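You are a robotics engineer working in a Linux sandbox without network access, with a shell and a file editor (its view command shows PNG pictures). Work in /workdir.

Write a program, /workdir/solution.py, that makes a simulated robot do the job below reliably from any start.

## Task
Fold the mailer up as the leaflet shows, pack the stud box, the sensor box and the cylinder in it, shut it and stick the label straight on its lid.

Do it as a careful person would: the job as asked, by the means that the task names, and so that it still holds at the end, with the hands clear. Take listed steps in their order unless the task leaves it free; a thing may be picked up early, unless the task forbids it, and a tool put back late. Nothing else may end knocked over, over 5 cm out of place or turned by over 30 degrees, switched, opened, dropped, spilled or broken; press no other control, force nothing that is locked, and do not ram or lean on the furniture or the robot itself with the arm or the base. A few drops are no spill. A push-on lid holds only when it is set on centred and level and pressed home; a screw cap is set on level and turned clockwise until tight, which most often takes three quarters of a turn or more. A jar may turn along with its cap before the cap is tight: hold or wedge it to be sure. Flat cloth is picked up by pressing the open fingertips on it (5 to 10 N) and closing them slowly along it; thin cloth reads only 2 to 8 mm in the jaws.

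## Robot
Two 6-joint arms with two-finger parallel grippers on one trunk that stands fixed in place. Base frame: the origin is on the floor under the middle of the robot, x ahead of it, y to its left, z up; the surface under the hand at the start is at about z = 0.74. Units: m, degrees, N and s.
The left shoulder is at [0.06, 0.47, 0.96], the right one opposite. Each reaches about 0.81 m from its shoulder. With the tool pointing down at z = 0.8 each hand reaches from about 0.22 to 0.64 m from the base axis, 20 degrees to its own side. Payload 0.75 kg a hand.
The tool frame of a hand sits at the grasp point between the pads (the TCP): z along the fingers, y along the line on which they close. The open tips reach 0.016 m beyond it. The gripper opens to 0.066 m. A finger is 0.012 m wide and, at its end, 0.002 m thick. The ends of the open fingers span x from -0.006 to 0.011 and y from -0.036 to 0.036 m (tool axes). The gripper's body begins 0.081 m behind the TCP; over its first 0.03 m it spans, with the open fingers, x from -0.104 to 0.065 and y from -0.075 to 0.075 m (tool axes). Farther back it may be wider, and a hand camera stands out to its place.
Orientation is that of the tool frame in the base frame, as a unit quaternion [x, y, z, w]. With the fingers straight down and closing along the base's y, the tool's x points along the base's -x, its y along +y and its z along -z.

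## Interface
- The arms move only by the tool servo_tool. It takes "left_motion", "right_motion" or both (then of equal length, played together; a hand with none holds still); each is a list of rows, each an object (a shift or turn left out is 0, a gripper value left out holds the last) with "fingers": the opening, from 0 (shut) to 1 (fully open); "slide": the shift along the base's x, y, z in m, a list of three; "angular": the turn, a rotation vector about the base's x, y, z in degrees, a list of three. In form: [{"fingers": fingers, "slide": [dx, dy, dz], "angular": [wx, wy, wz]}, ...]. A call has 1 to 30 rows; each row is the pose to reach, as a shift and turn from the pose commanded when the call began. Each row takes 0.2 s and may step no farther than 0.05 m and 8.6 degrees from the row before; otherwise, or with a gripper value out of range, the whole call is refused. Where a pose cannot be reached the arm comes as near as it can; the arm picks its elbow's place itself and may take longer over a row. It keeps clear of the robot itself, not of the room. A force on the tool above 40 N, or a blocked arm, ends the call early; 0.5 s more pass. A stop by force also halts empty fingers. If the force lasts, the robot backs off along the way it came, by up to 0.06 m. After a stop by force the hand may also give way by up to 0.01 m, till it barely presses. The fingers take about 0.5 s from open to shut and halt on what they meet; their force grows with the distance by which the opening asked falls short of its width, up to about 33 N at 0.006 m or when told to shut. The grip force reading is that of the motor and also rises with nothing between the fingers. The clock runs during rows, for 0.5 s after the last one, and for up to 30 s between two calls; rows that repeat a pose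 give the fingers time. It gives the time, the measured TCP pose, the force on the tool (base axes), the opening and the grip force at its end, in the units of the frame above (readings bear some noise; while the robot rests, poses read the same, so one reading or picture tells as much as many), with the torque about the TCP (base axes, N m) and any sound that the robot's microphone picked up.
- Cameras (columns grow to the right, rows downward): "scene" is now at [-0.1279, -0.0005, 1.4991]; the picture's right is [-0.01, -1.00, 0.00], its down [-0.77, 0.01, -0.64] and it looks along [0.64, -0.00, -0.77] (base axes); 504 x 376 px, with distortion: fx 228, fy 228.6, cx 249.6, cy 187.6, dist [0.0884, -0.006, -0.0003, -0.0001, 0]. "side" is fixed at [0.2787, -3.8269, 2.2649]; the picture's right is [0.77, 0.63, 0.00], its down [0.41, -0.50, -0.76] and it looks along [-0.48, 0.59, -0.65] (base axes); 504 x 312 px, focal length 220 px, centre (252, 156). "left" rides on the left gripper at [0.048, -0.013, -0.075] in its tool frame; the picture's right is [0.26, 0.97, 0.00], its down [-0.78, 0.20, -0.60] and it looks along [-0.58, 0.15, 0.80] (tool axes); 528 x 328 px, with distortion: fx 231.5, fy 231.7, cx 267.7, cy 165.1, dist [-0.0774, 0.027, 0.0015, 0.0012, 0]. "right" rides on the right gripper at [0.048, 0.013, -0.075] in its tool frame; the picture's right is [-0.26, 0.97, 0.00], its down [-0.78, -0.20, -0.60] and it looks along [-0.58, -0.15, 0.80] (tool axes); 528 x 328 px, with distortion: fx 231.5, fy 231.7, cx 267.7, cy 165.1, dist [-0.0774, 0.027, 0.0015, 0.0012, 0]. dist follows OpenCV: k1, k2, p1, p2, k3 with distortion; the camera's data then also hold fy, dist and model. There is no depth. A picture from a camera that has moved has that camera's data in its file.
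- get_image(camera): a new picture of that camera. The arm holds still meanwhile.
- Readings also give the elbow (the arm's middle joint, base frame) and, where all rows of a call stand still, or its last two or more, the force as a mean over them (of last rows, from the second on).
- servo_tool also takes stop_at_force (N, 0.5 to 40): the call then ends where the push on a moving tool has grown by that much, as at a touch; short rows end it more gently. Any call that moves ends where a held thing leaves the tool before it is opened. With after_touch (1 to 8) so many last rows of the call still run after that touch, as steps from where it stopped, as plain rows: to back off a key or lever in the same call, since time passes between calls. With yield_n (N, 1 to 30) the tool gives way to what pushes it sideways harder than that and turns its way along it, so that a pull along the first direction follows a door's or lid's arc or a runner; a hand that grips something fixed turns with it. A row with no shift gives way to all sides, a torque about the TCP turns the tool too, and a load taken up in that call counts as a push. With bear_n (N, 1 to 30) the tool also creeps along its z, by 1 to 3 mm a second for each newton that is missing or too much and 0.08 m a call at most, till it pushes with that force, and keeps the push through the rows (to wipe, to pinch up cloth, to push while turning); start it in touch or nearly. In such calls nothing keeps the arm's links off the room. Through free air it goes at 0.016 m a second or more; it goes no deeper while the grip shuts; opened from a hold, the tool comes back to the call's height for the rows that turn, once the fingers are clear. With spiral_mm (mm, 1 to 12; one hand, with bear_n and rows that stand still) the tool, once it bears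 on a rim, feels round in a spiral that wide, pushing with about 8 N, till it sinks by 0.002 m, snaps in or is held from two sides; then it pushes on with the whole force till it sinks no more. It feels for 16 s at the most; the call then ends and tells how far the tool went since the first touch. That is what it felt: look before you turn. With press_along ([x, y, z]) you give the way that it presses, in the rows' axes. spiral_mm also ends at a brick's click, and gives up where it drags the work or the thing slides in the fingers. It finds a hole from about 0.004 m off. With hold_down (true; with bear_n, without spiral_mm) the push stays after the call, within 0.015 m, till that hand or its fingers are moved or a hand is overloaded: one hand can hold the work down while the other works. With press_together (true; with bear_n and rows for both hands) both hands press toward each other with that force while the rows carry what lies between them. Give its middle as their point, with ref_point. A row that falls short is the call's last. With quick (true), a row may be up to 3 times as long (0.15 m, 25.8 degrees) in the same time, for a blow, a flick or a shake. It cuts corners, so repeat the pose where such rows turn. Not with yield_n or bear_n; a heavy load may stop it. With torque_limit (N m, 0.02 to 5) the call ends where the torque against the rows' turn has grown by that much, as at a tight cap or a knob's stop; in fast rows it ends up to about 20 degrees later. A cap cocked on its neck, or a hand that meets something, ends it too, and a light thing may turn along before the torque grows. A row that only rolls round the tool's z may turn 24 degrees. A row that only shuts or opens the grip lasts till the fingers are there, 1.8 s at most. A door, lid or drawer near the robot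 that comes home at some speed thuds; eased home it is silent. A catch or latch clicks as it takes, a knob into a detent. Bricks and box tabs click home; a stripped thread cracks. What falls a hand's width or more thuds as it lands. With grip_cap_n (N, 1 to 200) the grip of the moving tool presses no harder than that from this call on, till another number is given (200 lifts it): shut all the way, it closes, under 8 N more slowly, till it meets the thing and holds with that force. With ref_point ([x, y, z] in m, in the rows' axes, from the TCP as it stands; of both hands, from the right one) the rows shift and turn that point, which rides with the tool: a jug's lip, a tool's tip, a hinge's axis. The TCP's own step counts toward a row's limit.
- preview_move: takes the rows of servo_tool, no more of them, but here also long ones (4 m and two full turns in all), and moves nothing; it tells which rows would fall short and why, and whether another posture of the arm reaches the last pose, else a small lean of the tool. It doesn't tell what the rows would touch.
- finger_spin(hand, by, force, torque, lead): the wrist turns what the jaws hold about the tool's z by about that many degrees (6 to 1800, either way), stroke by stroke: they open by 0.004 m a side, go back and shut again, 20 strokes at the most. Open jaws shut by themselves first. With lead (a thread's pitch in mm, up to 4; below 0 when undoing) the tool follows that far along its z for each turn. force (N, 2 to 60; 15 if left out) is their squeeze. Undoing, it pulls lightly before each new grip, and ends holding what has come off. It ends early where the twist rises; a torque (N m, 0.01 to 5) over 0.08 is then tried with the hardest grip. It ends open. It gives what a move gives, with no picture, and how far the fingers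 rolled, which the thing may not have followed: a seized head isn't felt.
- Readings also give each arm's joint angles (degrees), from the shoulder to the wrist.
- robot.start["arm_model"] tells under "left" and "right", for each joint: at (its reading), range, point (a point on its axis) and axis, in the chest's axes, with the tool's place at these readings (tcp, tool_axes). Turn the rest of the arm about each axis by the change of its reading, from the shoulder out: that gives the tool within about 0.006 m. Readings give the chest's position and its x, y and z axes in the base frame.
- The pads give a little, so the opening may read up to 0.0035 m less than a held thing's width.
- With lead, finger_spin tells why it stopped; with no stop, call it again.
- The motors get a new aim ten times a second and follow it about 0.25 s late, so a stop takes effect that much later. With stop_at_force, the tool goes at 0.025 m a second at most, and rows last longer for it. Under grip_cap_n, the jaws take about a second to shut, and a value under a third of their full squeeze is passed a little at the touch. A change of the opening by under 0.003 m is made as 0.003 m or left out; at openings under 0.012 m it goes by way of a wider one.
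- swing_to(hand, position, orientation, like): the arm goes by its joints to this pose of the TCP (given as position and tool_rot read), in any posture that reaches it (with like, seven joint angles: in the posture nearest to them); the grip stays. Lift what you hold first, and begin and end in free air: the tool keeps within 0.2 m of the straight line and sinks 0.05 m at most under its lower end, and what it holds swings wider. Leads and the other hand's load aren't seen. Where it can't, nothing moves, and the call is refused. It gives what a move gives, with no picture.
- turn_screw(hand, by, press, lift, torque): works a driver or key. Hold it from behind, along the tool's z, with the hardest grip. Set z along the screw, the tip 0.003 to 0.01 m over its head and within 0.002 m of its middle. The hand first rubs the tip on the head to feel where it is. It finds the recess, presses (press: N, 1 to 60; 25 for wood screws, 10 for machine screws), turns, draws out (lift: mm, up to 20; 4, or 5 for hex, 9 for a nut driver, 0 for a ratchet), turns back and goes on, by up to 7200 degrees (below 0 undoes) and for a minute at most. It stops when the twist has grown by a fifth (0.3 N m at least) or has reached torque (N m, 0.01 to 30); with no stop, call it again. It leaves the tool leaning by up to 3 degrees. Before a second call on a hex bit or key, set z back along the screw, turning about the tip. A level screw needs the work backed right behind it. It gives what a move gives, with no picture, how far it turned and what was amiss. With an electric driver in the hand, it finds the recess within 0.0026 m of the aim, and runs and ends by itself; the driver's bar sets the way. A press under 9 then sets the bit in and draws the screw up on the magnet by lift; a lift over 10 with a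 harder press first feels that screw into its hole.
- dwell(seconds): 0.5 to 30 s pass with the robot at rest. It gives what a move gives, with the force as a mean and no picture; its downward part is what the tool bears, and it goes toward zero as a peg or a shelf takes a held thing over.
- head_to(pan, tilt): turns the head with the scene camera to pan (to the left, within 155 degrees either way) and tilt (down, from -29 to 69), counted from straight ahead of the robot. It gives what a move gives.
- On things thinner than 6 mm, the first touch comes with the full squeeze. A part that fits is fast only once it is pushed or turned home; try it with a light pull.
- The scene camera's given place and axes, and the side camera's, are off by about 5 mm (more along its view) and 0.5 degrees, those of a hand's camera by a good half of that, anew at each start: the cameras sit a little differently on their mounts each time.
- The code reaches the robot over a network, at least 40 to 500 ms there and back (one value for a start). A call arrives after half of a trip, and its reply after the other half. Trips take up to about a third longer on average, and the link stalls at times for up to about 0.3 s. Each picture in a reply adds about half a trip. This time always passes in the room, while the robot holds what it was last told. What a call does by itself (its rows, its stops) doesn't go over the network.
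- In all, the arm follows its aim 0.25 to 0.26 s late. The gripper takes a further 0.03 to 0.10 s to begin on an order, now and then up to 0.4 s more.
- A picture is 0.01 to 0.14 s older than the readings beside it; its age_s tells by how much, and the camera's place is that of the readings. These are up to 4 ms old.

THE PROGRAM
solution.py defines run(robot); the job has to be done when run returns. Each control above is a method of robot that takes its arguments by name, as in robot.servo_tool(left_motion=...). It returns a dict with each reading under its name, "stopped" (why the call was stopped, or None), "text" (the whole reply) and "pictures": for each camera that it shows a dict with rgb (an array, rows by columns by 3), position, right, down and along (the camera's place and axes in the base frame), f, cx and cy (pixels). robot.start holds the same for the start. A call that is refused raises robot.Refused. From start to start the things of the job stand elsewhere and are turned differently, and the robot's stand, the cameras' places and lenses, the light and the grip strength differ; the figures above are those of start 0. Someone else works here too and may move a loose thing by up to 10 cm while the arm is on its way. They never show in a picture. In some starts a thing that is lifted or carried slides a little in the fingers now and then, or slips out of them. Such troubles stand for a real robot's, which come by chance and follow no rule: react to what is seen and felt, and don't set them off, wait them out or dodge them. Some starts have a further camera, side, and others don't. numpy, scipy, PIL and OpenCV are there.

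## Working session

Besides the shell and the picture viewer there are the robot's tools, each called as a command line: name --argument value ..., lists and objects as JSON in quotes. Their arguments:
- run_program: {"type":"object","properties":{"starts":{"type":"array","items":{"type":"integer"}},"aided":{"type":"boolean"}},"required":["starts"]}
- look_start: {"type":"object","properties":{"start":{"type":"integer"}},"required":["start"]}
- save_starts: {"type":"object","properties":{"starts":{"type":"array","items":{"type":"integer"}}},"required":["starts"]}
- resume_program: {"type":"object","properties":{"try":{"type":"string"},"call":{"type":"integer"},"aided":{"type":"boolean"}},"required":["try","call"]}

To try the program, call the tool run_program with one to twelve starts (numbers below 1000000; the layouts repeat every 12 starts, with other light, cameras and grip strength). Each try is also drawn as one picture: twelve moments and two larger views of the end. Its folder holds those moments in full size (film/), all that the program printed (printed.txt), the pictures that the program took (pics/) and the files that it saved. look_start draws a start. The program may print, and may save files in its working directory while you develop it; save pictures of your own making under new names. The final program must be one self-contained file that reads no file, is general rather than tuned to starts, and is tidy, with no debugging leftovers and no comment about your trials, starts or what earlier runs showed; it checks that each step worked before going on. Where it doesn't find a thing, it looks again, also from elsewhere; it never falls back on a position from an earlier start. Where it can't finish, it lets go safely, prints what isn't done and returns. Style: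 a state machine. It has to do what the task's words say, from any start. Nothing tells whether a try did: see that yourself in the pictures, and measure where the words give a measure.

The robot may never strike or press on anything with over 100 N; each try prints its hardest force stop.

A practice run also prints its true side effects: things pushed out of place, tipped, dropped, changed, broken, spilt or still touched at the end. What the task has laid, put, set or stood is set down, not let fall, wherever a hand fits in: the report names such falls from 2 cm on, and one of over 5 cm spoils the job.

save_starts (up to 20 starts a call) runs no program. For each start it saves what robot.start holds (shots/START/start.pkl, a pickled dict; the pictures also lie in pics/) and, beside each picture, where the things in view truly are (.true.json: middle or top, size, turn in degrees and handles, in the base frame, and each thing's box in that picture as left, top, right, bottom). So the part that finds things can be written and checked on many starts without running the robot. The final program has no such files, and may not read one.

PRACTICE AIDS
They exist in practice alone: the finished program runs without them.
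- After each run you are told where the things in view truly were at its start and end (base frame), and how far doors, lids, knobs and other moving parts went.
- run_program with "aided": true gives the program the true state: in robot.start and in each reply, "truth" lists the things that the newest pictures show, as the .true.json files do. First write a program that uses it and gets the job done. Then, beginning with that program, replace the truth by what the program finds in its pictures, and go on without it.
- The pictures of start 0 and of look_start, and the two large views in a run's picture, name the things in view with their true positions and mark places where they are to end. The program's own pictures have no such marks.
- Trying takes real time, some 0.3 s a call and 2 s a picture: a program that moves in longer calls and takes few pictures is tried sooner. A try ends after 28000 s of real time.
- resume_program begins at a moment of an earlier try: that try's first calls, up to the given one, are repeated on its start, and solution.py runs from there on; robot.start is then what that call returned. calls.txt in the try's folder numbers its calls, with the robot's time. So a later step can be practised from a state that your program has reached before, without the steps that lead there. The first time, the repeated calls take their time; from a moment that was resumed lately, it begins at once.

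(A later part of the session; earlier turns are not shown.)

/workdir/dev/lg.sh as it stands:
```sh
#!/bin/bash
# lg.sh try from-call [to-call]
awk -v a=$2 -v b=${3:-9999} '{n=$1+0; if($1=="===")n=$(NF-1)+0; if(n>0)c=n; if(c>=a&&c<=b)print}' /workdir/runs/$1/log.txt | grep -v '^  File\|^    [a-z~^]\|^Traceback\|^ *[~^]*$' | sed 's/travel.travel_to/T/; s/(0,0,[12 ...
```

```bash
cd /workdir; ls runs | tail -20; W=220 dev/lg.sh 099_start158 0 130 | head -120
```

```text
098_start148
098_start149
098_start150
098_start151
098_start152
098_start153
098_start154
098_start155
099_start156
099_start157
099_start158
099_start159
099_start160
099_start161
099_start162
099_start163
099_start164
099_start165
099_start166
099_start167
=== survey call 0 t=0
1 rest.travel_to
2 rest.travel_to
  label 3 ['scene'] (0.4461, -0.2908, -9.5) true(2,5,-0,a0.5,t0) 75
  blank (0.2901, 0.0032, -5.6) true(0,6,1,a0.6,t0)
5 survey.travel_to m(0,6,1,a1,t0)  | l(-4,151,123)e(1,1,-2)f(-3,3,-0)w66
7 survey.travel_to m(0,6,1,a1,t0)  | l(87,122,103)e(-1,3,-2)f(-5,4,0)w66
9 survey.travel_to m(0,6,1,a1,t0)  | l(10,112,81)e(1,0,-4)f(5,-3,-3)w66
11 survey.travel_to m(0,6,1,a1,t0)  | l(4,62,58)e(-0,1,-2)f(-3,4,0)w66
13 survey.travel_to m(0,6,1,a1,t0)  | l(-28,68,78)e(-1,0,-2)f(4,-2,-2)w66
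15 survey.travel_to m(0,6,1,a1,t0)  | l(-62,423,238)e(0,0,-2)f(4,-1,0)w66
16 survey.travel_to m(0,6,1,a1,t0)  | r(23,-149,122)e(-1,-0,-3)f(-2,-5,-0)w66
18 survey.travel_to m(0,6,1,a1,t0)  | r(110,-101,103)e(-0,-1,-2)f(-4,-4,0)w66
20 survey.travel_to m(0,6,1,a1,t0)  | r(32,-108,82)e(1,-0,-3)f(3,3,-1)w66
22 survey.travel_to m(0,6,1,a1,t0)  | r(15,-59,57)e(-0,0,-3)f(-2,-6,0)w66
24 survey.travel_to m(0,6,1,a1,t0)  | r(-13,-72,77)e(0,-0,-3)f(1,5,-2)w66
26 survey.travel_to m(0,6,1,a1,t0)  | r(23,-431,238)e(0,2,-2)f(2,2,-0)w66
  blank (0.2900, 0.0031, -5.6) true(0,6,1,a0.6,t0)
  cal (0.2912, 0.0074, -5.3) true(0,0,1,a0.3,t0) off [ 0.2 -1.6] [-1.2  0.1  0.1  2.4  1.5 -1.2] [ 0.6  0.1  0.8 -3.  -0.  -1.4]
  label 29 ['scene'] (0.4512, -0.2882, -9.2) true(-2,0,-0,a0.2,t0) 75
=== make room call 29 t=52
30 overview.travel_to m  | l(-20,513,337)e(-1,0,-3)f(-4,-2,-4)w66
32 overview.travel_to m  | l(-20,513,339)e(-1,-0,-1)f(5,0,3)w66
34 overview.travel_to m  | l(99,524,337)e(-1,-0,-3)f(-6,-1,-4)w66
  item 35 sensor box 3 (0.3708, 0.3150, -90.8) true(-0,2,8,a0.8,t0)
  item 35 stud box 3 (0.2303, 0.3436, -79.7) true(-1,3,9,a0.7,t0)
  item 35 cylinder 3 (0.5193, 0.3178, 50.7) true(0,-1,8,a-0.7,t0)
   [36] every row is in reach
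37 T m  | l(199,330,80)e(1,0,-2)f(3,1,2)w66
  item 38 cylinder 1 (0.5200, 0.3207, 51.2) true(-2,-2,8,a-1.2,t0)
39 make_room.take_item m  | l(199,334,33)e(0,0,-1)f(1,-1,2)w47
  item 42 cylinder 1 (0.5199, 0.3213, 50.9) true(-3,-3,8,a-0.9,t0)
43 make_room.take_item m  | l(197,335,7)e(-2,1,1)f(-0,-0,2)w47
44 gripped_size.grip m  | l(198,334,6)e(-1,0,-1)f(2,-1,5)w32
45 gripped_size.grip !l:cylinder -7 m  | l(198,334,6)e(-1,0,-1)f(2,1,5)w32
46 make_room.set_aside m  | l(197,334,32)e(-1,1,-2)f(-1,-0,-5)w32
47 set_aside.set_down !l:cylinder -7 m  | l(232,339,13)e(-6,2,-3)f(-5,1,0)w32
48 settle.settle !l:cylinder -7 m  | l(243,334,19)e(4,-2,3)f(-7,1,-0)w32
49 settle.settle !l:cylinder -7 m  | l(240,336,15)e(1,-0,-1)f(8,-2,-3)w32
50 settle.settle !l:cylinder -7 m  | l(238,337,14)e(-1,0,-2)f(8,-1,-3)w32
51 set_aside.set_down !l:cylinder -9 m  | l(241,337,9)e(3,0,2)f(-8,1,0)w32
52 release_item.grip m  | l(242,335,9)e(3,-1,2)f(-1,2,2)w46
53 release_item.back_off m  | l(239,337,93)e(0,1,1)f(-2,-1,-2)w46
  item 54 cylinder 1 (0.5616, 0.3200, 52.1) true(-3,-3,8,a-0.1,t0)
=== make room call 54 t=124
   [55] every row is in reach
56 T m  | l(52,312,86)e(2,-2,4)f(5,-0,-2)w66
  item 57 sensor box 1 (0.3720, 0.3178, -90.2) true(2,1,8,a0.2,t0)
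58 make_room.take_item m  | l(53,316,38)e(1,-1,4)f(1,-1,2)w55
  item 62 sensor box 1 (0.3716, 0.3181, -90.1) true(3,2,8,a0.1,t0)
63 make_room.take_item m  | l(52,317,7)e(1,1,0)f(1,-1,2)w55
64 gripped_size.grip m  | l(52,317,6)e(0,-0,-1)f(1,0,5)w39
65 gripped_size.grip !l:sensor box -7 m  | l(52,317,6)e(0,-0,-1)f(0,0,6)w39
66 make_room.set_aside m  | l(52,316,33)e(1,-0,-1)f(-1,0,-4)w39
67 set_aside.set_down !l:sensor box -11 m  | l(52,401,15)e(0,2,-1)f(0,0,1)w39
68 settle.settle !l:sensor box -11 m  | l(51,398,15)e(-1,-1,-1)f(-0,1,-5)w39
69 settle.settle !l:sensor box -11 m  | l(53,399,17)e(1,-0,1)f(-1,0,-3)w39
70 settle.settle !l:sensor box -11 m  | l(53,399,16)e(1,-0,0)f(4,-1,-2)w39
71 set_aside.set_down !l:sensor box -18 m  | l(51,399,7)e(-1,-0,0)f(0,-1,2)w39
72 release_item.grip m  | l(51,399,7)e(-1,-1,-0)f(2,0,2)w55
73 release_item.back_off m  | l(53,398,92)e(1,-1,-0)f(-1,0,-3)w55
  item 74 sensor box 1 (0.3799, 0.3998, -90.1) true(3,2,8,a0.1,t0)
=== make room call 74 t=154
   [75] every row is in reach
77 T m  | l(-90,328,82)e(2,-1,0)f(4,-1,-3)w66
  item 78 stud box 1 (0.2307, 0.3455, -79.1) true(1,2,9,a0.1,t0)
79 make_room.take_item m  | l(-91,331,35)e(1,-0,1)f(1,-1,2)w66
  item 80 stud box 1 (0.2112, 0.2563, -79.4) true(0,2,9,a-0.6,t0)
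81 make_room.take_item m  | l(-90,330,96)e(0,-0,1)f(-1,1,-4)w66
TROUBLE make room: the stud box is out of reach
step:2411 make_room:2087 take_item:2010 choose_item_grasp:1527
102 attempt.relax m  | l(-89,329,97)e(1,-1,1)f(-1,0,-3)w66
103 attempt.grip m  | l(-89,329,97)e(2,-2,2)f(0,-0,-3)w66
104 attempt.back_off m  | l(-74,320,164)e(-1,-0,2)f(0,1,-3)w66
105 attempt.relax m  | r(16,-447,234)e(-1,1,-1)f(2,-0,2)w66
106 attempt.grip m  | r(16,-447,234)e(-1,1,-1)f(2,-0,1)w66
107 attempt.back_off m  | r(15,-443,302)e(-1,0,-3)f(1,0,-2)w66
108 T m  | l(-11,225,151)e(2,-0,1)f(-3,1,0)w66
109 T m  | r(31,-221,147)e(1,3,-3)f(1,-0,3)w66
112 SEE (0.2912, 0.0070, -5.2)  ; m(-0,0,1,a0,t0)  | 
=== make room call 112 t=189
113 overview.travel_to m(-0,0,1,a0,t0)  | l(-19,512,340)e(-1,-1,0)f(-0,0,-4)w66
115 overview.travel_to m(-0,0,1,a0,t0)  | l(-18,513,342)e(-0,-1,2)f(5,1,3)w66
117 overview.travel_to m(-0,0,1,a0,t0)  | l(101,523,339)e(-1,-1,-1)f(-5,-1,-4)w66
  item 118 sensor box 3 (0.3780, 0.3978, -90.6) true(1,4,8,a0.6,t0)
  item 118 stud box 3 (0.2107, 0.2526, -79.8) true(-3,3,9,a-0.2,t0)
  item 118 cylinder 3 (0.5610, 0.3156, 51.6) true(1,-1,8,a0.4,t0)
TROUBLE make room: the stud box is out of reach
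step:2411 make_room:2087 take_item:2010 choose_item_grasp:1527
```

```bash
cd /workdir; cat src/65_pack.py
```

```text
# ---------------------------------------------------------------- the things to pack

BERTHS = {'stud box': (-4, 0), 'sensor box': (52, -13), 'cylinder': (-56, 13)}     # Y in the mailer, and the hand's lean
GRIP_HEIGHT = 6.5                             # of the fingertips over an item's underside
Held = collections.namedtuple('Held', 'name size place x axes')     # an item, where it was taken from, and how


def outline(name, place):
    """Points round the rim of an item, on the bench."""
    length, width, _ = ITEMS[name]
    return place.world([[x * length / 2, y * width / 2, 0] for x in (-1, -0.5, 0, 0.5, 1) for y in (-1, 0, 1)])


def distance_to_blank(name, place, mailer):
    points = mailer.local(outline(name, place))
    return min(-cv2.pointPolygonTest(np.float32(panel[3]), (x, y), True) for panel in PANELS.values() for x, y, _ in points)


def distance_to_items(bench, name, place):
    others = {n: b for n, b in bench.blocks().items() if n in ITEMS and n != name}
    points = outline(name, place) + [0, 0, 8 * MM]
    return gaps(points, np.zeros(len(points)), others).min() / MM if others else np.inf


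def item_grasps(hand, name):
    """The ways to take an item by its long sides, the roomiest first: room (m), point along the item and tool axes."""
    place, blocks, grasps = hand.thing.place, hand.bench.blocks(without=[name, 'bench']), []
    for yaw, lean, roll, x in itertools.product((0, 180), (0, -12, 12, -24, 24), (0, -11, 11), (0, -12, 12)):
        axes = attitude(yaw, lean, roll)
        postures = [hand.arm.reach(*hand.pose([x, 0, z], axes)) for z in (7, 80)]
        if all(q is not None and -120 < np.degrees(q[5]) < 160 for q in postures):
            room = gaps(*hand.arm.spheres(postures, (ITEMS[name][1] + 15) * MM), blocks)[:, 1:].min()
            handiness = abs(wrap(place.angle + yaw)) / 90 + abs(lean) / 4 + abs(roll) + abs(x) / 3
            grasps.append((min(room, 12 * MM) - handiness * 0.5 * MM, x, axes))
    return sorted(grasps, key=lambda grasp: -grasp[0])


def choose_item_grasp(hand, name):
    """The point and tool axes of the roomiest way to take an item that the robot allows with some margin."""
    for _, x, axes in item_grasps(hand, name)[:20]:
        poses = [hand.pose([x, 0, z], axes) for z in (82, 45, 7)]
        postures = [hand.arm.reach(p + [-6 * MM, 3 * MM, 0], R) for p, R in poses]
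        if all(q is not None for q in postures) and hand.hands.allows(hand.side, postures):
            return x, axes
    hand.thing.place = None
    raise Trouble('the %s is out of reach' % name)


def cargo_spheres(name, x):
    length, width, _ = ITEMS[name]
    return np.array([(TIP[0] / MM - x + f * length / 2, y * (width / 2 - 8), 14, 12)
                     for f in (-0.85, -0.3, 0.3, 0.85) for y in (-1, 1)]) * MM


def grip_pose(x, axes):
    """The origin and axes of a gripped item in the tool frame."""
    level = pointing(axes[:, 2] * [1, 0, 1], axes[:, 0] * [1, 0, 1])
    return TIP - level.T @ [x, 0, GRIP_HEIGHT] * MM, level.T


def slant(grip):
    """The angle by which the wrist leans toward the lid when a gripped item lies level in the box."""
    return np.degrees(np.arctan(grip[1][2, 0] / grip[1][0, 0]))


def spots_near(place):
    """Places at the side of the bench for an item, the handiest first."""
    spots = [Place(x, y, place.angle + turn) for x in np.arange(0.30, 0.59, 0.02) for y in np.arange(0.32, 0.52, 0.02)
             for turn in (0, wrap(-place.angle, 180), wrap(90 - place.angle, 180))]
    return sorted(spots, key=lambda spot: np.linalg.norm(spot.origin - place.origin) + abs(spot.angle - place.angle) * MM)


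def is_free(hand, name, spot, x, axes):
    """Whether a held item can be set down at a place, and taken up from there again."""
    q = hand.arm.reach(*hand.at(Thing(spot)).pose([x, 0, GRIP_HEIGHT], axes))
    return (q is not None and abs(q[5] - hand.arm.goal[5]) < 2 and distance_to_items(hand.bench, name, spot) > 35
            and gaps(*hand.arm.spheres(q, 66 * MM), hand.bench.blocks([name, 'bench', *PANELS])).min() > 8 * MM)


def choose_berth(name, packed, grip):
    """The fingertips' point and the tool axes that set a held item in its berth, on top of whatever lies there."""
    (y, lean), width, floor = BERTHS[name], ITEMS[name][1], CARD
    for other, place in packed.items():
        across = outline(other, place)[:, 1] / MM
        if across.min() < y + width / 2 - 6 and across.max() > y - width / 2 + 6:
            floor = CARD + ITEMS[other][2]
    axes = attitude(0, slant(grip), lean)
    offset = axes @ (grip[0] - TIP) / MM
    return np.array([4 - offset[0], y, floor + GRIP_HEIGHT - 0.5 + width / 2 * np.sin(np.radians(abs(lean)))]), axes


def way_into_box(hand, berth, axes):
    """Steps that keep a held item low, and the wrist clear of the lid's wing, till it is over its berth."""
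    (x0, y0, _), (x, y, z) = hand.where(), berth
    return [([x0, max(y0, 275), 40], hand.axes())] + [(point, axes) for point in (
        [x - 10, 275, 40], [x - 10, 160, 42], [x - 8, 145, 95], [x, y, 95])]
```

```bash
cd /workdir; cat src/90_job.py
```

```text
# ---------------------------------------------------------------- the job

WATCH_FOLDING = ([0, 225, 150], attitude(-90, 0, 15))     # from where a hand's camera sees the mailer
WATCH_BOX = ([20, 235, 150], attitude(-90, 0, 35))
WATCH_INSIDE = ([-10, 42, 170], attitude(-90))
PACKING = Place(0.355, 0.08, 0)               # where both hands reach the box best
LABELLING = Place(0.385, 0.08, 0)             # where there is most room round the shut box
LOCKED_SIDE = {'outer': 90, 'top': 83, 'inner': 97, 'front ear': 90, 'back ear': 90}
SPRUNG_LID = {'lid': 50, 'flap': 56, 'left wing': 92, 'right wing': 92}     # as it stands with its flap outside
FALL_BACK = {'back wall': 'square up', 'front wall': 'move up', 'left lock': 'left side', 'right lock': 'right side',
             'wings': 'flap', 'shut': 'flap', 'lay label': 'move box'}
MOST_VISITS, MOST_TROUBLES = 20, 5


class Job:
    """The state machine. Each state does one step, checks it, and gives the next state."""

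    def __init__(self, robot):
        self.hands, self.bench = Hands(robot), Bench()
        self.eyes = Eyes(self.hands, self.bench)
        self.mailer, self.folds = self.bench.mailer, self.bench.folds
        self.left, self.right, self.both = (Hand(self.hands, self.bench, self.mailer, *sides)
                                            for sides in (['left'], ['right'], SIDES))
        self.clicks_before = {}               # for each side, the clicks that were heard before it was rolled
        self.packed = {}                      # for each item in the box, its place in the box's frame
        self.held = self.grasp = None
        self.visits, self.troubles = collections.Counter(), collections.Counter()

    # ------------------------------------------------------------ looking

    def rest(self):
        for side in SIDES:
            self.both.travel_to(side, rest_pose(side), 66)

    def overview(self, side, *others):
        views = []
        for pose in overview_poses(side):
            self.both.travel_to(side, pose, 66)
            views += [self.eyes.shoot(name) for name in (side, *others)]
        return views

    def search(self, what, find, *sides):
        """Seeks a thing from the head, then from above with each hand in turn."""
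        place = find([self.eyes.shoot('scene')])
        for side in sides:
            if not place:
                place = find(self.overview(side, 'scene'))
                self.both.travel_to(side, rest_pose(side))
        if not place:
            raise Trouble('the %s is not to be seen' % what)
        return place

    def find_label(self):
        def find(views):
            return self.eyes.find_label(views) or self.bench.feeder and self.eyes.find_label(views, self.bench.feeder, 28)

        self.bench.feeder = self.bench.label.place = self.search('label', find, 'right', 'left')

    def find_items(self):
        """Looks over the bench, and into the box, for the items that are not packed."""
        items = {name: self.bench.items[name] for name in ('sensor box', 'stud box', 'cylinder') if name not in self.packed}
        for thing in items.values():
            thing.place = None
        for where in ('left', 'box', 'right') if self.is_locked('right') else SIDES:
            if where == 'box':
                self.left.travel(*WATCH_INSIDE, 66)
                area = [self.eyes.shoot('left')], self.mailer.place.shifted(0, 0, 0, CARD * MM), (32, 72)
            else:
                area = self.overview(where), Place(0.42, 0.26 * SIGN[where], 0), (216, 344)
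            for name, thing in items.items():
                thing.place = thing.place or self.eyes.find_item(name, *area)
            if all(thing.place for thing in items.values()):
                return
            self.rest()
        raise Trouble('the %s is not to be seen' % next(name for name, thing in items.items() if not thing.place))

    def look(self, hand=None, **expected):
        """Looks at the mailer, from the side if a hand is given. `expected` names the folds that should have changed."""
        expected = {name.replace('_', ' '): angle for name, angle in expected.items()}
        changed = {name: self.folds[name] for name in expected}
        self.folds.update(expected)
        if hand:
            square = Thing(Place(max(self.mailer.place.x, 0.3), self.mailer.place.y, 0))
            hand.at(square).travel(*(WATCH_BOX if self.is_locked('right') else WATCH_FOLDING), 66)
        self.eyes.see_mailer(changed)

    def is_locked(self, side):
        return side + ' outer' in self.bench.locked

    def stands(self, end):
        return self.folds['back'] > 60 and self.folds['lid'] < -25 if end == 'back' else self.folds['front'] > 72

    # ------------------------------------------------------------ moving and holding the mailer

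    def station(self, x, y):
        """A place for the mailer, moved left if the flat blank would meet the feeder there."""
        corners = self.bench.feeder.world([[x, y, 0] for x in (-38, FEEDER[0][1]) for y in FEEDER[1]])
        return Place(x, max(y, corners[:, 1].max() + 0.195 + y), 0)

    def bring_to(self, goal):
        """Whether the mailer is at a place; if not, it is slid there, with a fingertip on each flat side wall."""
        start = self.mailer.place
        way = np.array([goal.x - start.x, goal.y - start.y, 1.25 * (goal.angle - start.angle)])
        if np.all(np.abs(way) < [8 * MM, 16 * MM, 5.5]):
            return True
        places = [start.shifted(*way * f) for f in np.linspace(0, 1, 7)]

        def pose(side, place, height):
            point = place.world([0, SIGN[side] * 130, height])
            R = attitude(-90 * SIGN[side], np.clip((0.30 - point[0]) * 250, 0, 22), 20 * SIGN[side])
            return point - R @ TIP, R

        def move(legs, speed, loads=None):
            self.hands.play(self.hands.trace({s: [pose(s, *leg) for leg in legs] for s in SIDES}, speed)[0], loads=loads)

        for side in SIDES:
            self.both.travel_to(side, pose(side, start, 50), 0)
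        move([(start, 12)], 0.1)
        self.both.settle()
        move([(start, CARD + 1)], 0.03)
        self.both.press([0, 1.5, -8])
        loads = {s: [self.hands[s].load + 3.5 * unit(pose(s, goal, 0)[0] - pose(s, start, 0)[0])] * 8 for s in SIDES}
        move([(place, CARD + 1) for place in places], 0.06, loads)
        self.both.let_go([0, 0, 50])
        self.mailer.place = goal
        self.look(self.both)
        return False

    def hold_box(self):
        hold_side_wall(self.left)
        if self.left.opening() < 4:
            raise Trouble('the left wall could not be gripped')

    def put_box(self):
        """Draws the box by its held left wall to where it is packed, and lets go."""
        self.mailer.place = PACKING
        self.left.go(([0, 95, 37], astride()), speed=60)
        self.left.relax()
        self.left.grip(30)
        self.left.back_off(80)
        self.look(self.both, lid=self.folds['lid'])

    def centre_box(self):
        if not self.mailer.place.near(PACKING, 28, 9):
            self.hold_box()
            self.put_box()

    def hold_down(self, hand, x, y, height, axes, opening, load, **expected):
        """Comes down on the floor from a height and pins it."""
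        before = self.mailer.place
        hand.travel([x, y, height], axes, opening)
        hand.pin(x, y, axes, opening, load)
        self.look(**expected)
        if not before.near(self.mailer.place, 12, 6):
            raise Trouble('the mailer has moved')

    def hold_floor(self, hand):
        """Pins the floor between the standing end walls; the near finger also backs the front wall."""
        self.hold_down(hand, -10, 33, 85, attitude(90, 0, 15), 54, (0, -4, -20), front=84)

    # ------------------------------------------------------------ parts of the folding

    def lift(self, hand, stroke, height, **expected):
        """Repeats a lifting stroke till the folds that it bends add up to an angle."""
        for attempt in range(5):
            if sum(self.folds[name] for name in expected) > height:
                return
            if attempt < 4:
                stroke(hand)
                self.look(None if 'front' in expected else hand, **expected)
        raise Trouble('the %s fold could not be lifted' % list(expected)[-1])

    def fold_ears(self, hand):
        if self.folds[hand.side + ' outer'] > 12:
            return
        for end, pushed in (('back', (7, 13)), ('front', (-3, -2))):
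            name = '%s %s ear' % (hand.side, end)
            for enough in (72, 66, 60):
                if self.folds[name] < enough:
                    fold_ear(hand, end, self.folds[end], self.folds[end] + np.array(pushed))
                    self.look(hand, **{name: 82, end: self.folds[end]})
            if self.folds[name] < 60:
                raise Trouble('the %s does not stay in' % name)

    def crease_side(self, hand, holder):
        outer, top, inner = (hand.side + ' ' + part for part in ('outer', 'top', 'inner'))
        if self.folds[outer] > 25:
            return
        self.lift(hand, lift_inner_wall, 22, **{top: 18, inner: 14})
        holder.press([0, 0, -8])
        pinch_inner_wall(hand, self.folds[outer], self.folds[top] + self.folds[inner])
        if hand.opening() < 1:
            raise Trouble('the %s inner wall could not be gripped' % hand.side)
        crease_side_wall(hand)
        self.look(hand, **{outer: 45, top: 35, inner: 15})
        if self.folds[outer] <= 25:
            raise Trouble('the %s side does not stay up' % hand.side)

    def lock_side(self, hand, easer=None):
        """Rolls a side wall over the ears and works it down till both its tabs are heard to go home."""
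        outer, top, inner = (hand.side + ' ' + part for part in ('outer', 'top', 'inner'))
        heard = self.clicks_before.setdefault(hand.side, self.hands.clicks)
        caught = self.folds[outer] > 80       # rolled over already, with the tabs resting on the floor
        if not caught:
            raise_side_wall(hand, self.folds[outer], self.folds[top] + self.folds[inner])
        if easer:
            ease_back_wall(easer)
        if caught:
            hand.travel([0, 95, 100], astride(), 30)
            seat_side_wall(hand, 24)
            hold_side_wall(hand)
        else:
            roll_side_wall(hand)
            if hand.lag() > 22:
                leave_side_wall(hand)
                raise Trouble('the %s wall does not roll over' % hand.side)
            squeeze_side_wall(hand)
        firm_wipe = functools.partial(wipe_side_wall, squeeze=9)
        for stroke in (nip_side_wall, wipe_side_wall, nip_side_wall, firm_wipe, squeeze_side_wall, nip_side_wall, firm_wipe):
            if self.hands.clicks < heard + 2:
                stroke(hand)
        if easer and self.hands.clicks >= heard + 2:
            easer.grip(30)
        leave_side_wall(hand)
        if self.hands.clicks < heard + 2:
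            self.folds.update({outer: 90, top: 65, inner: 114})
            self.look(hand, **{outer: 52, top: 35, inner: 65})
            raise Trouble('the %s wall did not lock' % hand.side)
        for part, angle in LOCKED_SIDE.items():
            self.folds[hand.side + ' ' + part] = angle
            self.bench.locked.add(hand.side + ' ' + part)
        seat_side_wall(hand)
        self.look(hand)

    # ------------------------------------------------------------ parts of the packing

    def is_in_place(self, name, distance, turn):
        """Looks at an item from the hand that is over it. Whether it lies where it was believed to."""
        thing = self.bench.items[name]
        before, thing.place = thing.place, self.eyes.find_item(name, [self.eyes.shoot('left')], thing.place, (128, 128))
        return thing.place and thing.place.near(before, distance, turn)

    def gripped_size(self, name):
        """Shuts the fingers on an item. Gives its size as it stands between them, or None if it is not there."""
        self.left.grip(0, cap=15, rows=5)
        self.left.grip(0, cap=15)
        return next((size for size in stances(name) if abs(self.left.opening() + 1 - size[1]) < 5), None)

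    def take_item(self, name):
        """Grips an item on the bench, following it if it has been moved. Gives the hand in the item's frame."""
        thing = self.bench.items[name]
        hand = self.left.at(thing)
        for _ in range(6):
            if not thing.place:
                self.find_items()
            x, axes = choose_item_grasp(hand, name)
            hand.travel([x, 0, 82], axes, 66)
            if not self.is_in_place(name, 15, 12):
                continue
            hand.go(([x, 0, 34], axes), opening=ITEMS[name][1] + 15)
            hand.settle()
            if self.is_in_place(name, 10, 8):
                hand.go(([x, 0, 24], axes), ([x, 0, GRIP_HEIGHT], axes), speed=50, stop_at_force=28)
                size = self.gripped_size(name)
                if size:
                    self.held, hand.arm.cargo = Held(name, size, thing.place, x, axes), cargo_spheres(name, x * axes[0, 0])
                    return hand
                hand.grip(66)
            self.left.shift([0, 0, 60])
        raise Trouble('the %s could not be gripped' % name)

    def release_item(self, hand, gap):
        hand.grip(self.held.size[1] + gap)
        self.held, hand.arm.cargo = None, NO_CARGO
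        hand.back_off(85)

    def set_down(self, spot):
        """Sets the held item on the bench, from close above that place."""
        name, _, _, x, axes = self.held
        hand = self.left.at(Thing(spot))
        hand.go(([x, 0, 34], axes), ([x, 0, 16], axes), carrying=True)
        hand.settle()
        hand.go(([x, 0, GRIP_HEIGHT + 0.5], axes), speed=40)
        self.release_item(hand, 15)
        self.bench.items[name].place = self.eyes.find_item(name, [self.eyes.shoot(hand.side)], spot, (128, 128))

    def room_for(self, name, place):
        """How far (mm) an item at a place is from where the mailer is folded."""
        return min(distance_to_blank(name, place, self.station(x, 0.06)) for x in (0.315, 0.405))

    def set_aside(self, hand):
        """Sets the item that has just been gripped on the nearest handy spot at the side of the bench."""
        name, _, place, x, axes = self.held
        for spot in spots_near(place):
            if (self.room_for(name, spot) > 55 and distance_to_blank(name, spot, self.mailer.place) > 25
                    and is_free(hand, name, spot, x, axes)):
                hand.go(([x, 0, 34], axes), carrying=True)
                return self.set_down(spot)
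        raise Trouble('there is no room for the %s' % name)

    def is_inside(self, place, across=85):
        return bool(np.all(np.abs(self.mailer.place.local(place.origin)[:2]) < [50, across]))

    # ------------------------------------------------------------ states

    def survey(self):
        """Finds the things, and calibrates the arms and cameras on the flat blank."""
        self.rest()
< truncated lines 311-323 >
...       return 'make room'

    def make_room(self):
        """Sets aside the items that lie where the mailer is to be folded."""
        items = self.bench.items
        if not all(thing.place for thing in items.values()):
            self.find_items()
        crowding = [name for name, thing in items.items() if self.room_for(name, thing.place) < 42]
        if not crowding:
            self.look(self.both)
            return 'square up'
        name = max(crowding, key=lambda n: [grasp[0] for grasp in item_grasps(self.left.at(items[n]), n)])
        self.set_aside(self.take_item(name))
        return 'make room'

    def square_up(self):
        if self.stands('back'):
            return 'move up'
        return 'back wall' if self.bring_to(self.station(0.315, 0.06)) else 'square up'

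    def back_wall(self):
        self.hold_down(self.right, -15, -50, 50, attitude(-90, -12, 22), 0, (4, -1, -20))
        if self.folds['back'] < 15:
            self.lift(self.left, lift_lid, 17, lid=27)
        pinch_lid(self.left, self.folds['back'], self.folds['lid'])
        if self.left.opening() < 1:
            raise Trouble('the lid could not be gripped')
        raise_back_wall(self.left)
        self.folds.update(back=70, lid=15)
        self.look(back=108, lid=-50)
        if self.folds['lid'] > -20:
            self.left.go(at_lid(45, 35))
            self.folds.update(back=30, lid=35)
            raise Trouble('the back wall did not swing over')
        self.left.go(at_lid(110, -60, twist=10), at_lid(128, -68, twist=5), at_lid(138, -72), speed=80)
        self.right.let_go([0, 0, 15], [-15, 160, 66])
        crease_back_wall(self.left)
        self.folds.update(back=73, lid=-48)
        self.look(self.both, back=73, lid=-48, left_back_ear=-12, right_back_ear=-12)
        if not self.stands('back'):
            raise Trouble('the back wall does not stand')
        return 'move up'

    def move_up(self):
        if self.stands('front'):
            return 'right ears'
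        return 'front wall' if self.bring_to(self.station(0.405, 0.06)) else 'move up'

    def front_wall(self):
        if self.folds['front'] <= 17:
            self.hold_down(self.right, 9, 72, 50, attitude(-66, 4, 35), 0, (-7, 0, -26))
            self.lift(self.left, lift_front_wall, 17, front=30)
            self.right.let_go([0, 0, 12])
        else:
            self.right.travel([24, 112, 50], attitude(-90, 0, 35), 18)
        self.right.pin(24, 112, attitude(-90, 0, 35), 18, load=[-2, 0, -18])
        push_front_wall(self.left)
        self.right.let_go([0, 40, 60])
        self.look(self.both, front=87, left_front_ear=-12, right_front_ear=-12)
        if not self.stands('front'):
            raise Trouble('the front wall does not stand')
        return 'right ears'

    def right_ears(self):
        self.hold_floor(self.left)
        self.fold_ears(self.right)
        self.left.let_go([0, 0, 80])
        self.left.travel(*WATCH_FOLDING, 66)
        return 'left side'

    def left_side(self):
        if self.is_locked('left'):
            return 'right side'
        self.hold_floor(self.right)
        self.fold_ears(self.left)
        self.crease_side(self.left, self.right)
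        self.right.let_go([0, 0, 80])
        return 'left lock'

    def left_lock(self):
        for end in ('front', 'back'):
            ear = 'right %s ear' % end
            self.look(self.right, **{end: self.folds[end], ear: self.folds[ear]})
            upright_end_wall(self.right, end, self.folds[end], self.folds[ear])
            self.folds.update({end: 91, ear: 90})
            if end == 'back':
                self.look()
                self.lock_side(self.left, easer=self.right)
            self.right.grip(30)
            self.right.relax()
            self.right.back_off(50)
        self.look(self.right, back=90, front=90)
        return 'right side'

    def right_side(self):
        if self.is_locked('right'):
            return 'pack'
        self.hold_box()
        self.mailer.place = self.station(0.355, 0.11)
        self.left.go(([0, 95, 37], astride()), speed=60)
        self.left.go(([0, 95, 35], astride()), speed=30, load=[0, 0, -3])
        self.look(self.right, right_front_ear=80, right_back_ear=80)
        self.fold_ears(self.right)
        self.crease_side(self.right, self.left)
        return 'right lock'

    def right_lock(self):
        self.lock_side(self.right)
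        self.put_box()
        return 'pack'

    def pack(self):
        self.centre_box()
        items = self.bench.items
        for name, place in self.packed.items():
            items[name].place = self.mailer.place.absolute(place)
        if not all(thing.place for thing in items.values()):
            self.find_items()
        self.packed = {name: self.mailer.place.relative(thing.place) for name, thing in items.items()
                       if name in self.packed or self.is_inside(thing.place)}
        name = next((name for name in ITEMS if name not in self.packed), None)
        if name is None:
            return 'flap'
        hand = self.take_item(name)
        _, size, _, x, axes = self.held
        grip = grip_pose(x, axes)
        if not -15 < slant(grip) < 5:
            self.set_aside(hand)
            return 'pack'
        hand.go(([x, 0, 38], axes), carrying=True)
        items[name].place = None
        self.look()
        berth, axes = choose_berth(name, self.packed, grip)
        self.left.go(*way_into_box(self.left, berth, axes), speed=150, carrying=True)
        slid, sunk = self.eyes.find_held(size, hand.side, grip)
        point = berth + [-np.sign(axes[0, 0] * grip[1][0, 0]) * slid, 0, -min(sunk, 0) / 2]
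        self.left.go((point + [0, 0, 20], axes), carrying=True)
        self.left.settle()
        self.left.go((point + [0, 0, 8], axes), (point + [6, 0, 4], axes), (point + [6, 0, 0], axes), speed=40)
        self.release_item(self.left, 7)
        there = self.mailer.place.absolute(Place(8 * MM, berth[1] * MM, 0, CARD * MM))
        self.packed[name] = self.mailer.place.relative(self.eyes.find_item(name, [self.eyes.shoot(hand.side)], there) or there)
        return 'pack'

    def flap(self):
        self.look(self.both, lid=self.folds['lid'])
        if self.folds['lid'] > 64:
            return 'shut'
        if self.folds['lid'] > -10:
            open_lid(self.left, self.folds['lid'], self.folds['flap'])
            self.look(self.both, flap=self.folds['flap'], lid=-30)
            return 'flap'
        self.centre_box()
        if self.folds['flap'] < 55:
            fold_flap(self.left, self.folds['lid'], self.folds['flap'])
            self.look(self.both, flap=72, lid=self.folds['lid'])
        if self.folds['flap'] < 55:
            raise Trouble('the flap does not stay bent')
        return 'wings'

    def wings(self):
        for stroke, angle, enough in ((bend_wings, 42, 22), (squeeze_wings, 93, 80)):
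            sides = [side for side in SIDES if self.folds[side + ' wing'] < enough]
            if sides:
                stroke(Hand(self.hands, self.bench, self.mailer, *sides), self.folds['lid'])
                self.look(self.both, lid=self.folds['lid'], **{side + ' wing': angle for side in sides})
                self.centre_box()
            if any(self.folds[side + ' wing'] < enough for side in sides):
                raise Trouble('a wing does not stay up')
        return 'shut'

    def shut(self):
        if self.folds['lid'] < 64:
            swing_lid(self.left, self.folds['lid'], self.folds['flap'])
            self.folds.update(SPRUNG_LID)
            tuck_flap(self.left)
            self.folds.update(lid=71, flap=112)
        point, axes = on_lid_top(self.folds['lid'] - 1)
        self.right.travel(point + [0, 35, 45], axes, 0)
        self.right.go((point, axes), speed=50)
        self.left.grip(self.left.opening() + 16)
        self.left.shift(-100 * self.left.axes()[:, 2] + [-10, 0, 15])
        self.right.go(*[on_lid_top(lid) for lid in np.linspace(self.folds['lid'], 91, 5)[1:]], speed=30)
        self.right.press([0, 0, -10])
        self.right.let_go([0, 0, 60])
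        self.folds.update(SPRUNG_LID)
        self.look(self.both, lid=90, flap=90)
        if self.folds['lid'] < 84:
            raise Trouble('the lid does not stay shut')
        return 'take label'

    def move_box(self):
        """Slides the shut box to where the label can be laid on it."""
        hand, way = self.left, LABELLING.origin - self.mailer.place.origin
        if np.linalg.norm(way) > 15 * MM:
            if self.grasp:
                holder, hand = (self.left, self.right)[::SIGN[self.grasp.side]]
                holder.shift([0, 0, 50], [0, 150, 50])
            slide_box(hand.at(Thing(Place(self.mailer.place.x, self.mailer.place.y, 0, LID_TOP * MM))), way / MM)
            self.mailer.place = self.mailer.place.shifted(*way[:2], 0)
            self.look(hand, lid=90)
        return 'lay label' if self.grasp else 'take label'

    def take_label(self):
        self.rest()
        self.find_label()
        grasp, label = choose_label_grasp(self.hands, self.bench), self.bench.label
        if not grasp:
            return 'move box'
        hand = Hand(self.hands, self.bench, label, grasp.side)
        near, grip, lifted = grasp.taking()
        hand.travel(*near, 26)
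        seen = self.eyes.find_label_close(self.eyes.shoot(grasp.side), label.place)
        if not seen:
            raise Trouble('the label is not where it was')
        label.place = seen
        hand.go(grasp.step(2, back=30))
        hand.settle()
        hand.go(grip, speed=50)
        hand.grip(0, rows=5)
        hand.grip(0)
        if hand.opening() < 6:
            hand.go(grasp.step(12), speed=20)
        if hand.opening() > 1.5:
            hand.go(grip, speed=20)
            raise Trouble('the fingers have met the feeder')
        self.grasp = grasp
        hand.go(lifted, speed=30)
        label.place = None
        if self.eyes.find_label([self.eyes.shoot(grasp.side)], seen, 8):
            self.grasp = None
            raise Trouble('the label has not left the feeder')
        return 'lay label'

    def lay_label(self):
        if not self.grasp:
            return 'press label'
        aim, goal = Thing(label_goal(self.mailer.place)), Thing()
        hand = Hand(self.hands, self.bench, aim, self.grasp.side)
        presser = (self.left if hand.side == 'right' else self.right).at(goal)
        above, *down, out, away = self.grasp.laying()
        hand.travel(*above)
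        hand.settle()
        self.look(presser)
        goal.place = label_goal(self.mailer.place)
        if not goal.place.near(aim.place, 10, 5):
            return 'lay label'
        views = [self.eyes.shoot(name) for name in ('scene', presser.side)]
        hanging = self.eyes.find_held_label(views, aim.place, MIRROR[hand.side] @ above[0]) or aim.place
        aim.place = goal.place.absolute(hanging.relative(aim.place))
        hand.go(down[0])
        hand.settle()
        hand.go(*down[1:], speed=25)
        presser.travel([0, 30, 50], DABBING, 50)
        dab(presser, 20)
        hand.grip(6)
        self.grasp = None
        hand.go(out, speed=25)
        hand.go(away)
        presser.let_go([0, 0, 15], [0, 30, 60])
        return 'press label'

    def press_label(self):
        self.look(self.both, lid=90)
        goal = label_goal(self.mailer.place)
        label = self.eyes.find_label([self.eyes.shoot(name) for name in ('scene', *SIDES)], goal, 28)
        if not label:
            return 'take label'
        presser = self.left.at(Thing(label))
        presser.travel([0, 20, 50], DABBING, 50)
        for y in (0, 20, 38, -20, -38):
            dab(presser, y)
            presser.let_go([0, 0, 15])
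        return 'finish'

    def finish(self):
        self.look(self.both, lid=90)
        if self.folds['lid'] < 84:
            print('not done: the lid has come open')
        goal = label_goal(self.mailer.place)
        label = self.eyes.find_label([self.eyes.shoot(name) for name in ('scene', *SIDES)], goal, 28)
        if not (label and label.near(goal, 15, 5)):
            print('not done: the label is not straight in its place on the lid')
        self.rest()
        return 'done'

    # ------------------------------------------------------------ troubles

    def attempt(self, *actions):
        """Runs each of the actions, whatever becomes of the others."""
        for action in actions:
            with contextlib.suppress(Trouble, self.hands.robot.Refused):
                action()

    def put_back(self):
        """Sets a held item down where it was taken from; one that has slipped out has to be found anew."""
        if not self.held:
            return
        name, _, place, x, axes = self.held
        self.left.relax()
        if self.gripped_size(name):
            self.left.at(Thing(place)).travel([x, 0, 34], axes, carrying=True)
            return self.set_down(place)
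        below = Place(*self.left.arm.tip()[:2], self.mailer.place.angle, CARD * MM)
        self.bench.items[name].place = below if self.is_locked('right') and self.is_inside(below, 70) else None
        self.held, self.left.arm.cargo = None, NO_CARGO

    def free(self, hand):
        """Lets go and draws back, unless the hand holds the label."""
        if not (self.grasp and self.grasp.side == hand.side):
            self.attempt(hand.relax, lambda: hand.grip(min(hand.opening() + 25, 66)), lambda: hand.back_off(70))

    def let_go(self):
        self.attempt(self.put_back, self.put_back)
        for hand in sorted((self.left, self.right), key=Hand.opening, reverse=True):
            self.free(hand)

    def look_anew(self):
        if self.mailer.place and not self.grasp:
            self.look(self.both, **{name: self.folds[name] for name in list(PANELS)[1:] if name not in self.bench.locked})

    def give_up(self):
        self.grasp = None
        self.attempt(self.let_go, self.rest)
        undone = ['the mailer is not folded up'] * (not self.is_locked('right'))
        undone += ['the %s is not packed' % name for name in ITEMS if name not in self.packed]
        undone += ['the lid is not shut'] * (not self.visits['take label']) + ['the label is not stuck on']
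        print('not done: ' + '; '.join(undone))
        return 'done'

    def step(self, state):
        """Runs one state. After a trouble the hands let go and an earlier state takes over, but only so often."""
        self.visits[state] += 1
        try:
            if self.visits[state] > MOST_VISITS:
                raise Trouble('there is no headway')
            return getattr(self, state.replace(' ', '_'))()
        except (Trouble, self.hands.robot.Refused) as trouble:
            print('%s: %s' % (state, trouble))
        self.troubles[state] += 1
        if self.troubles[state] > MOST_TROUBLES:
            return self.give_up()
        self.attempt(self.let_go, self.look_anew)
        return FALL_BACK.get(state, state)
```

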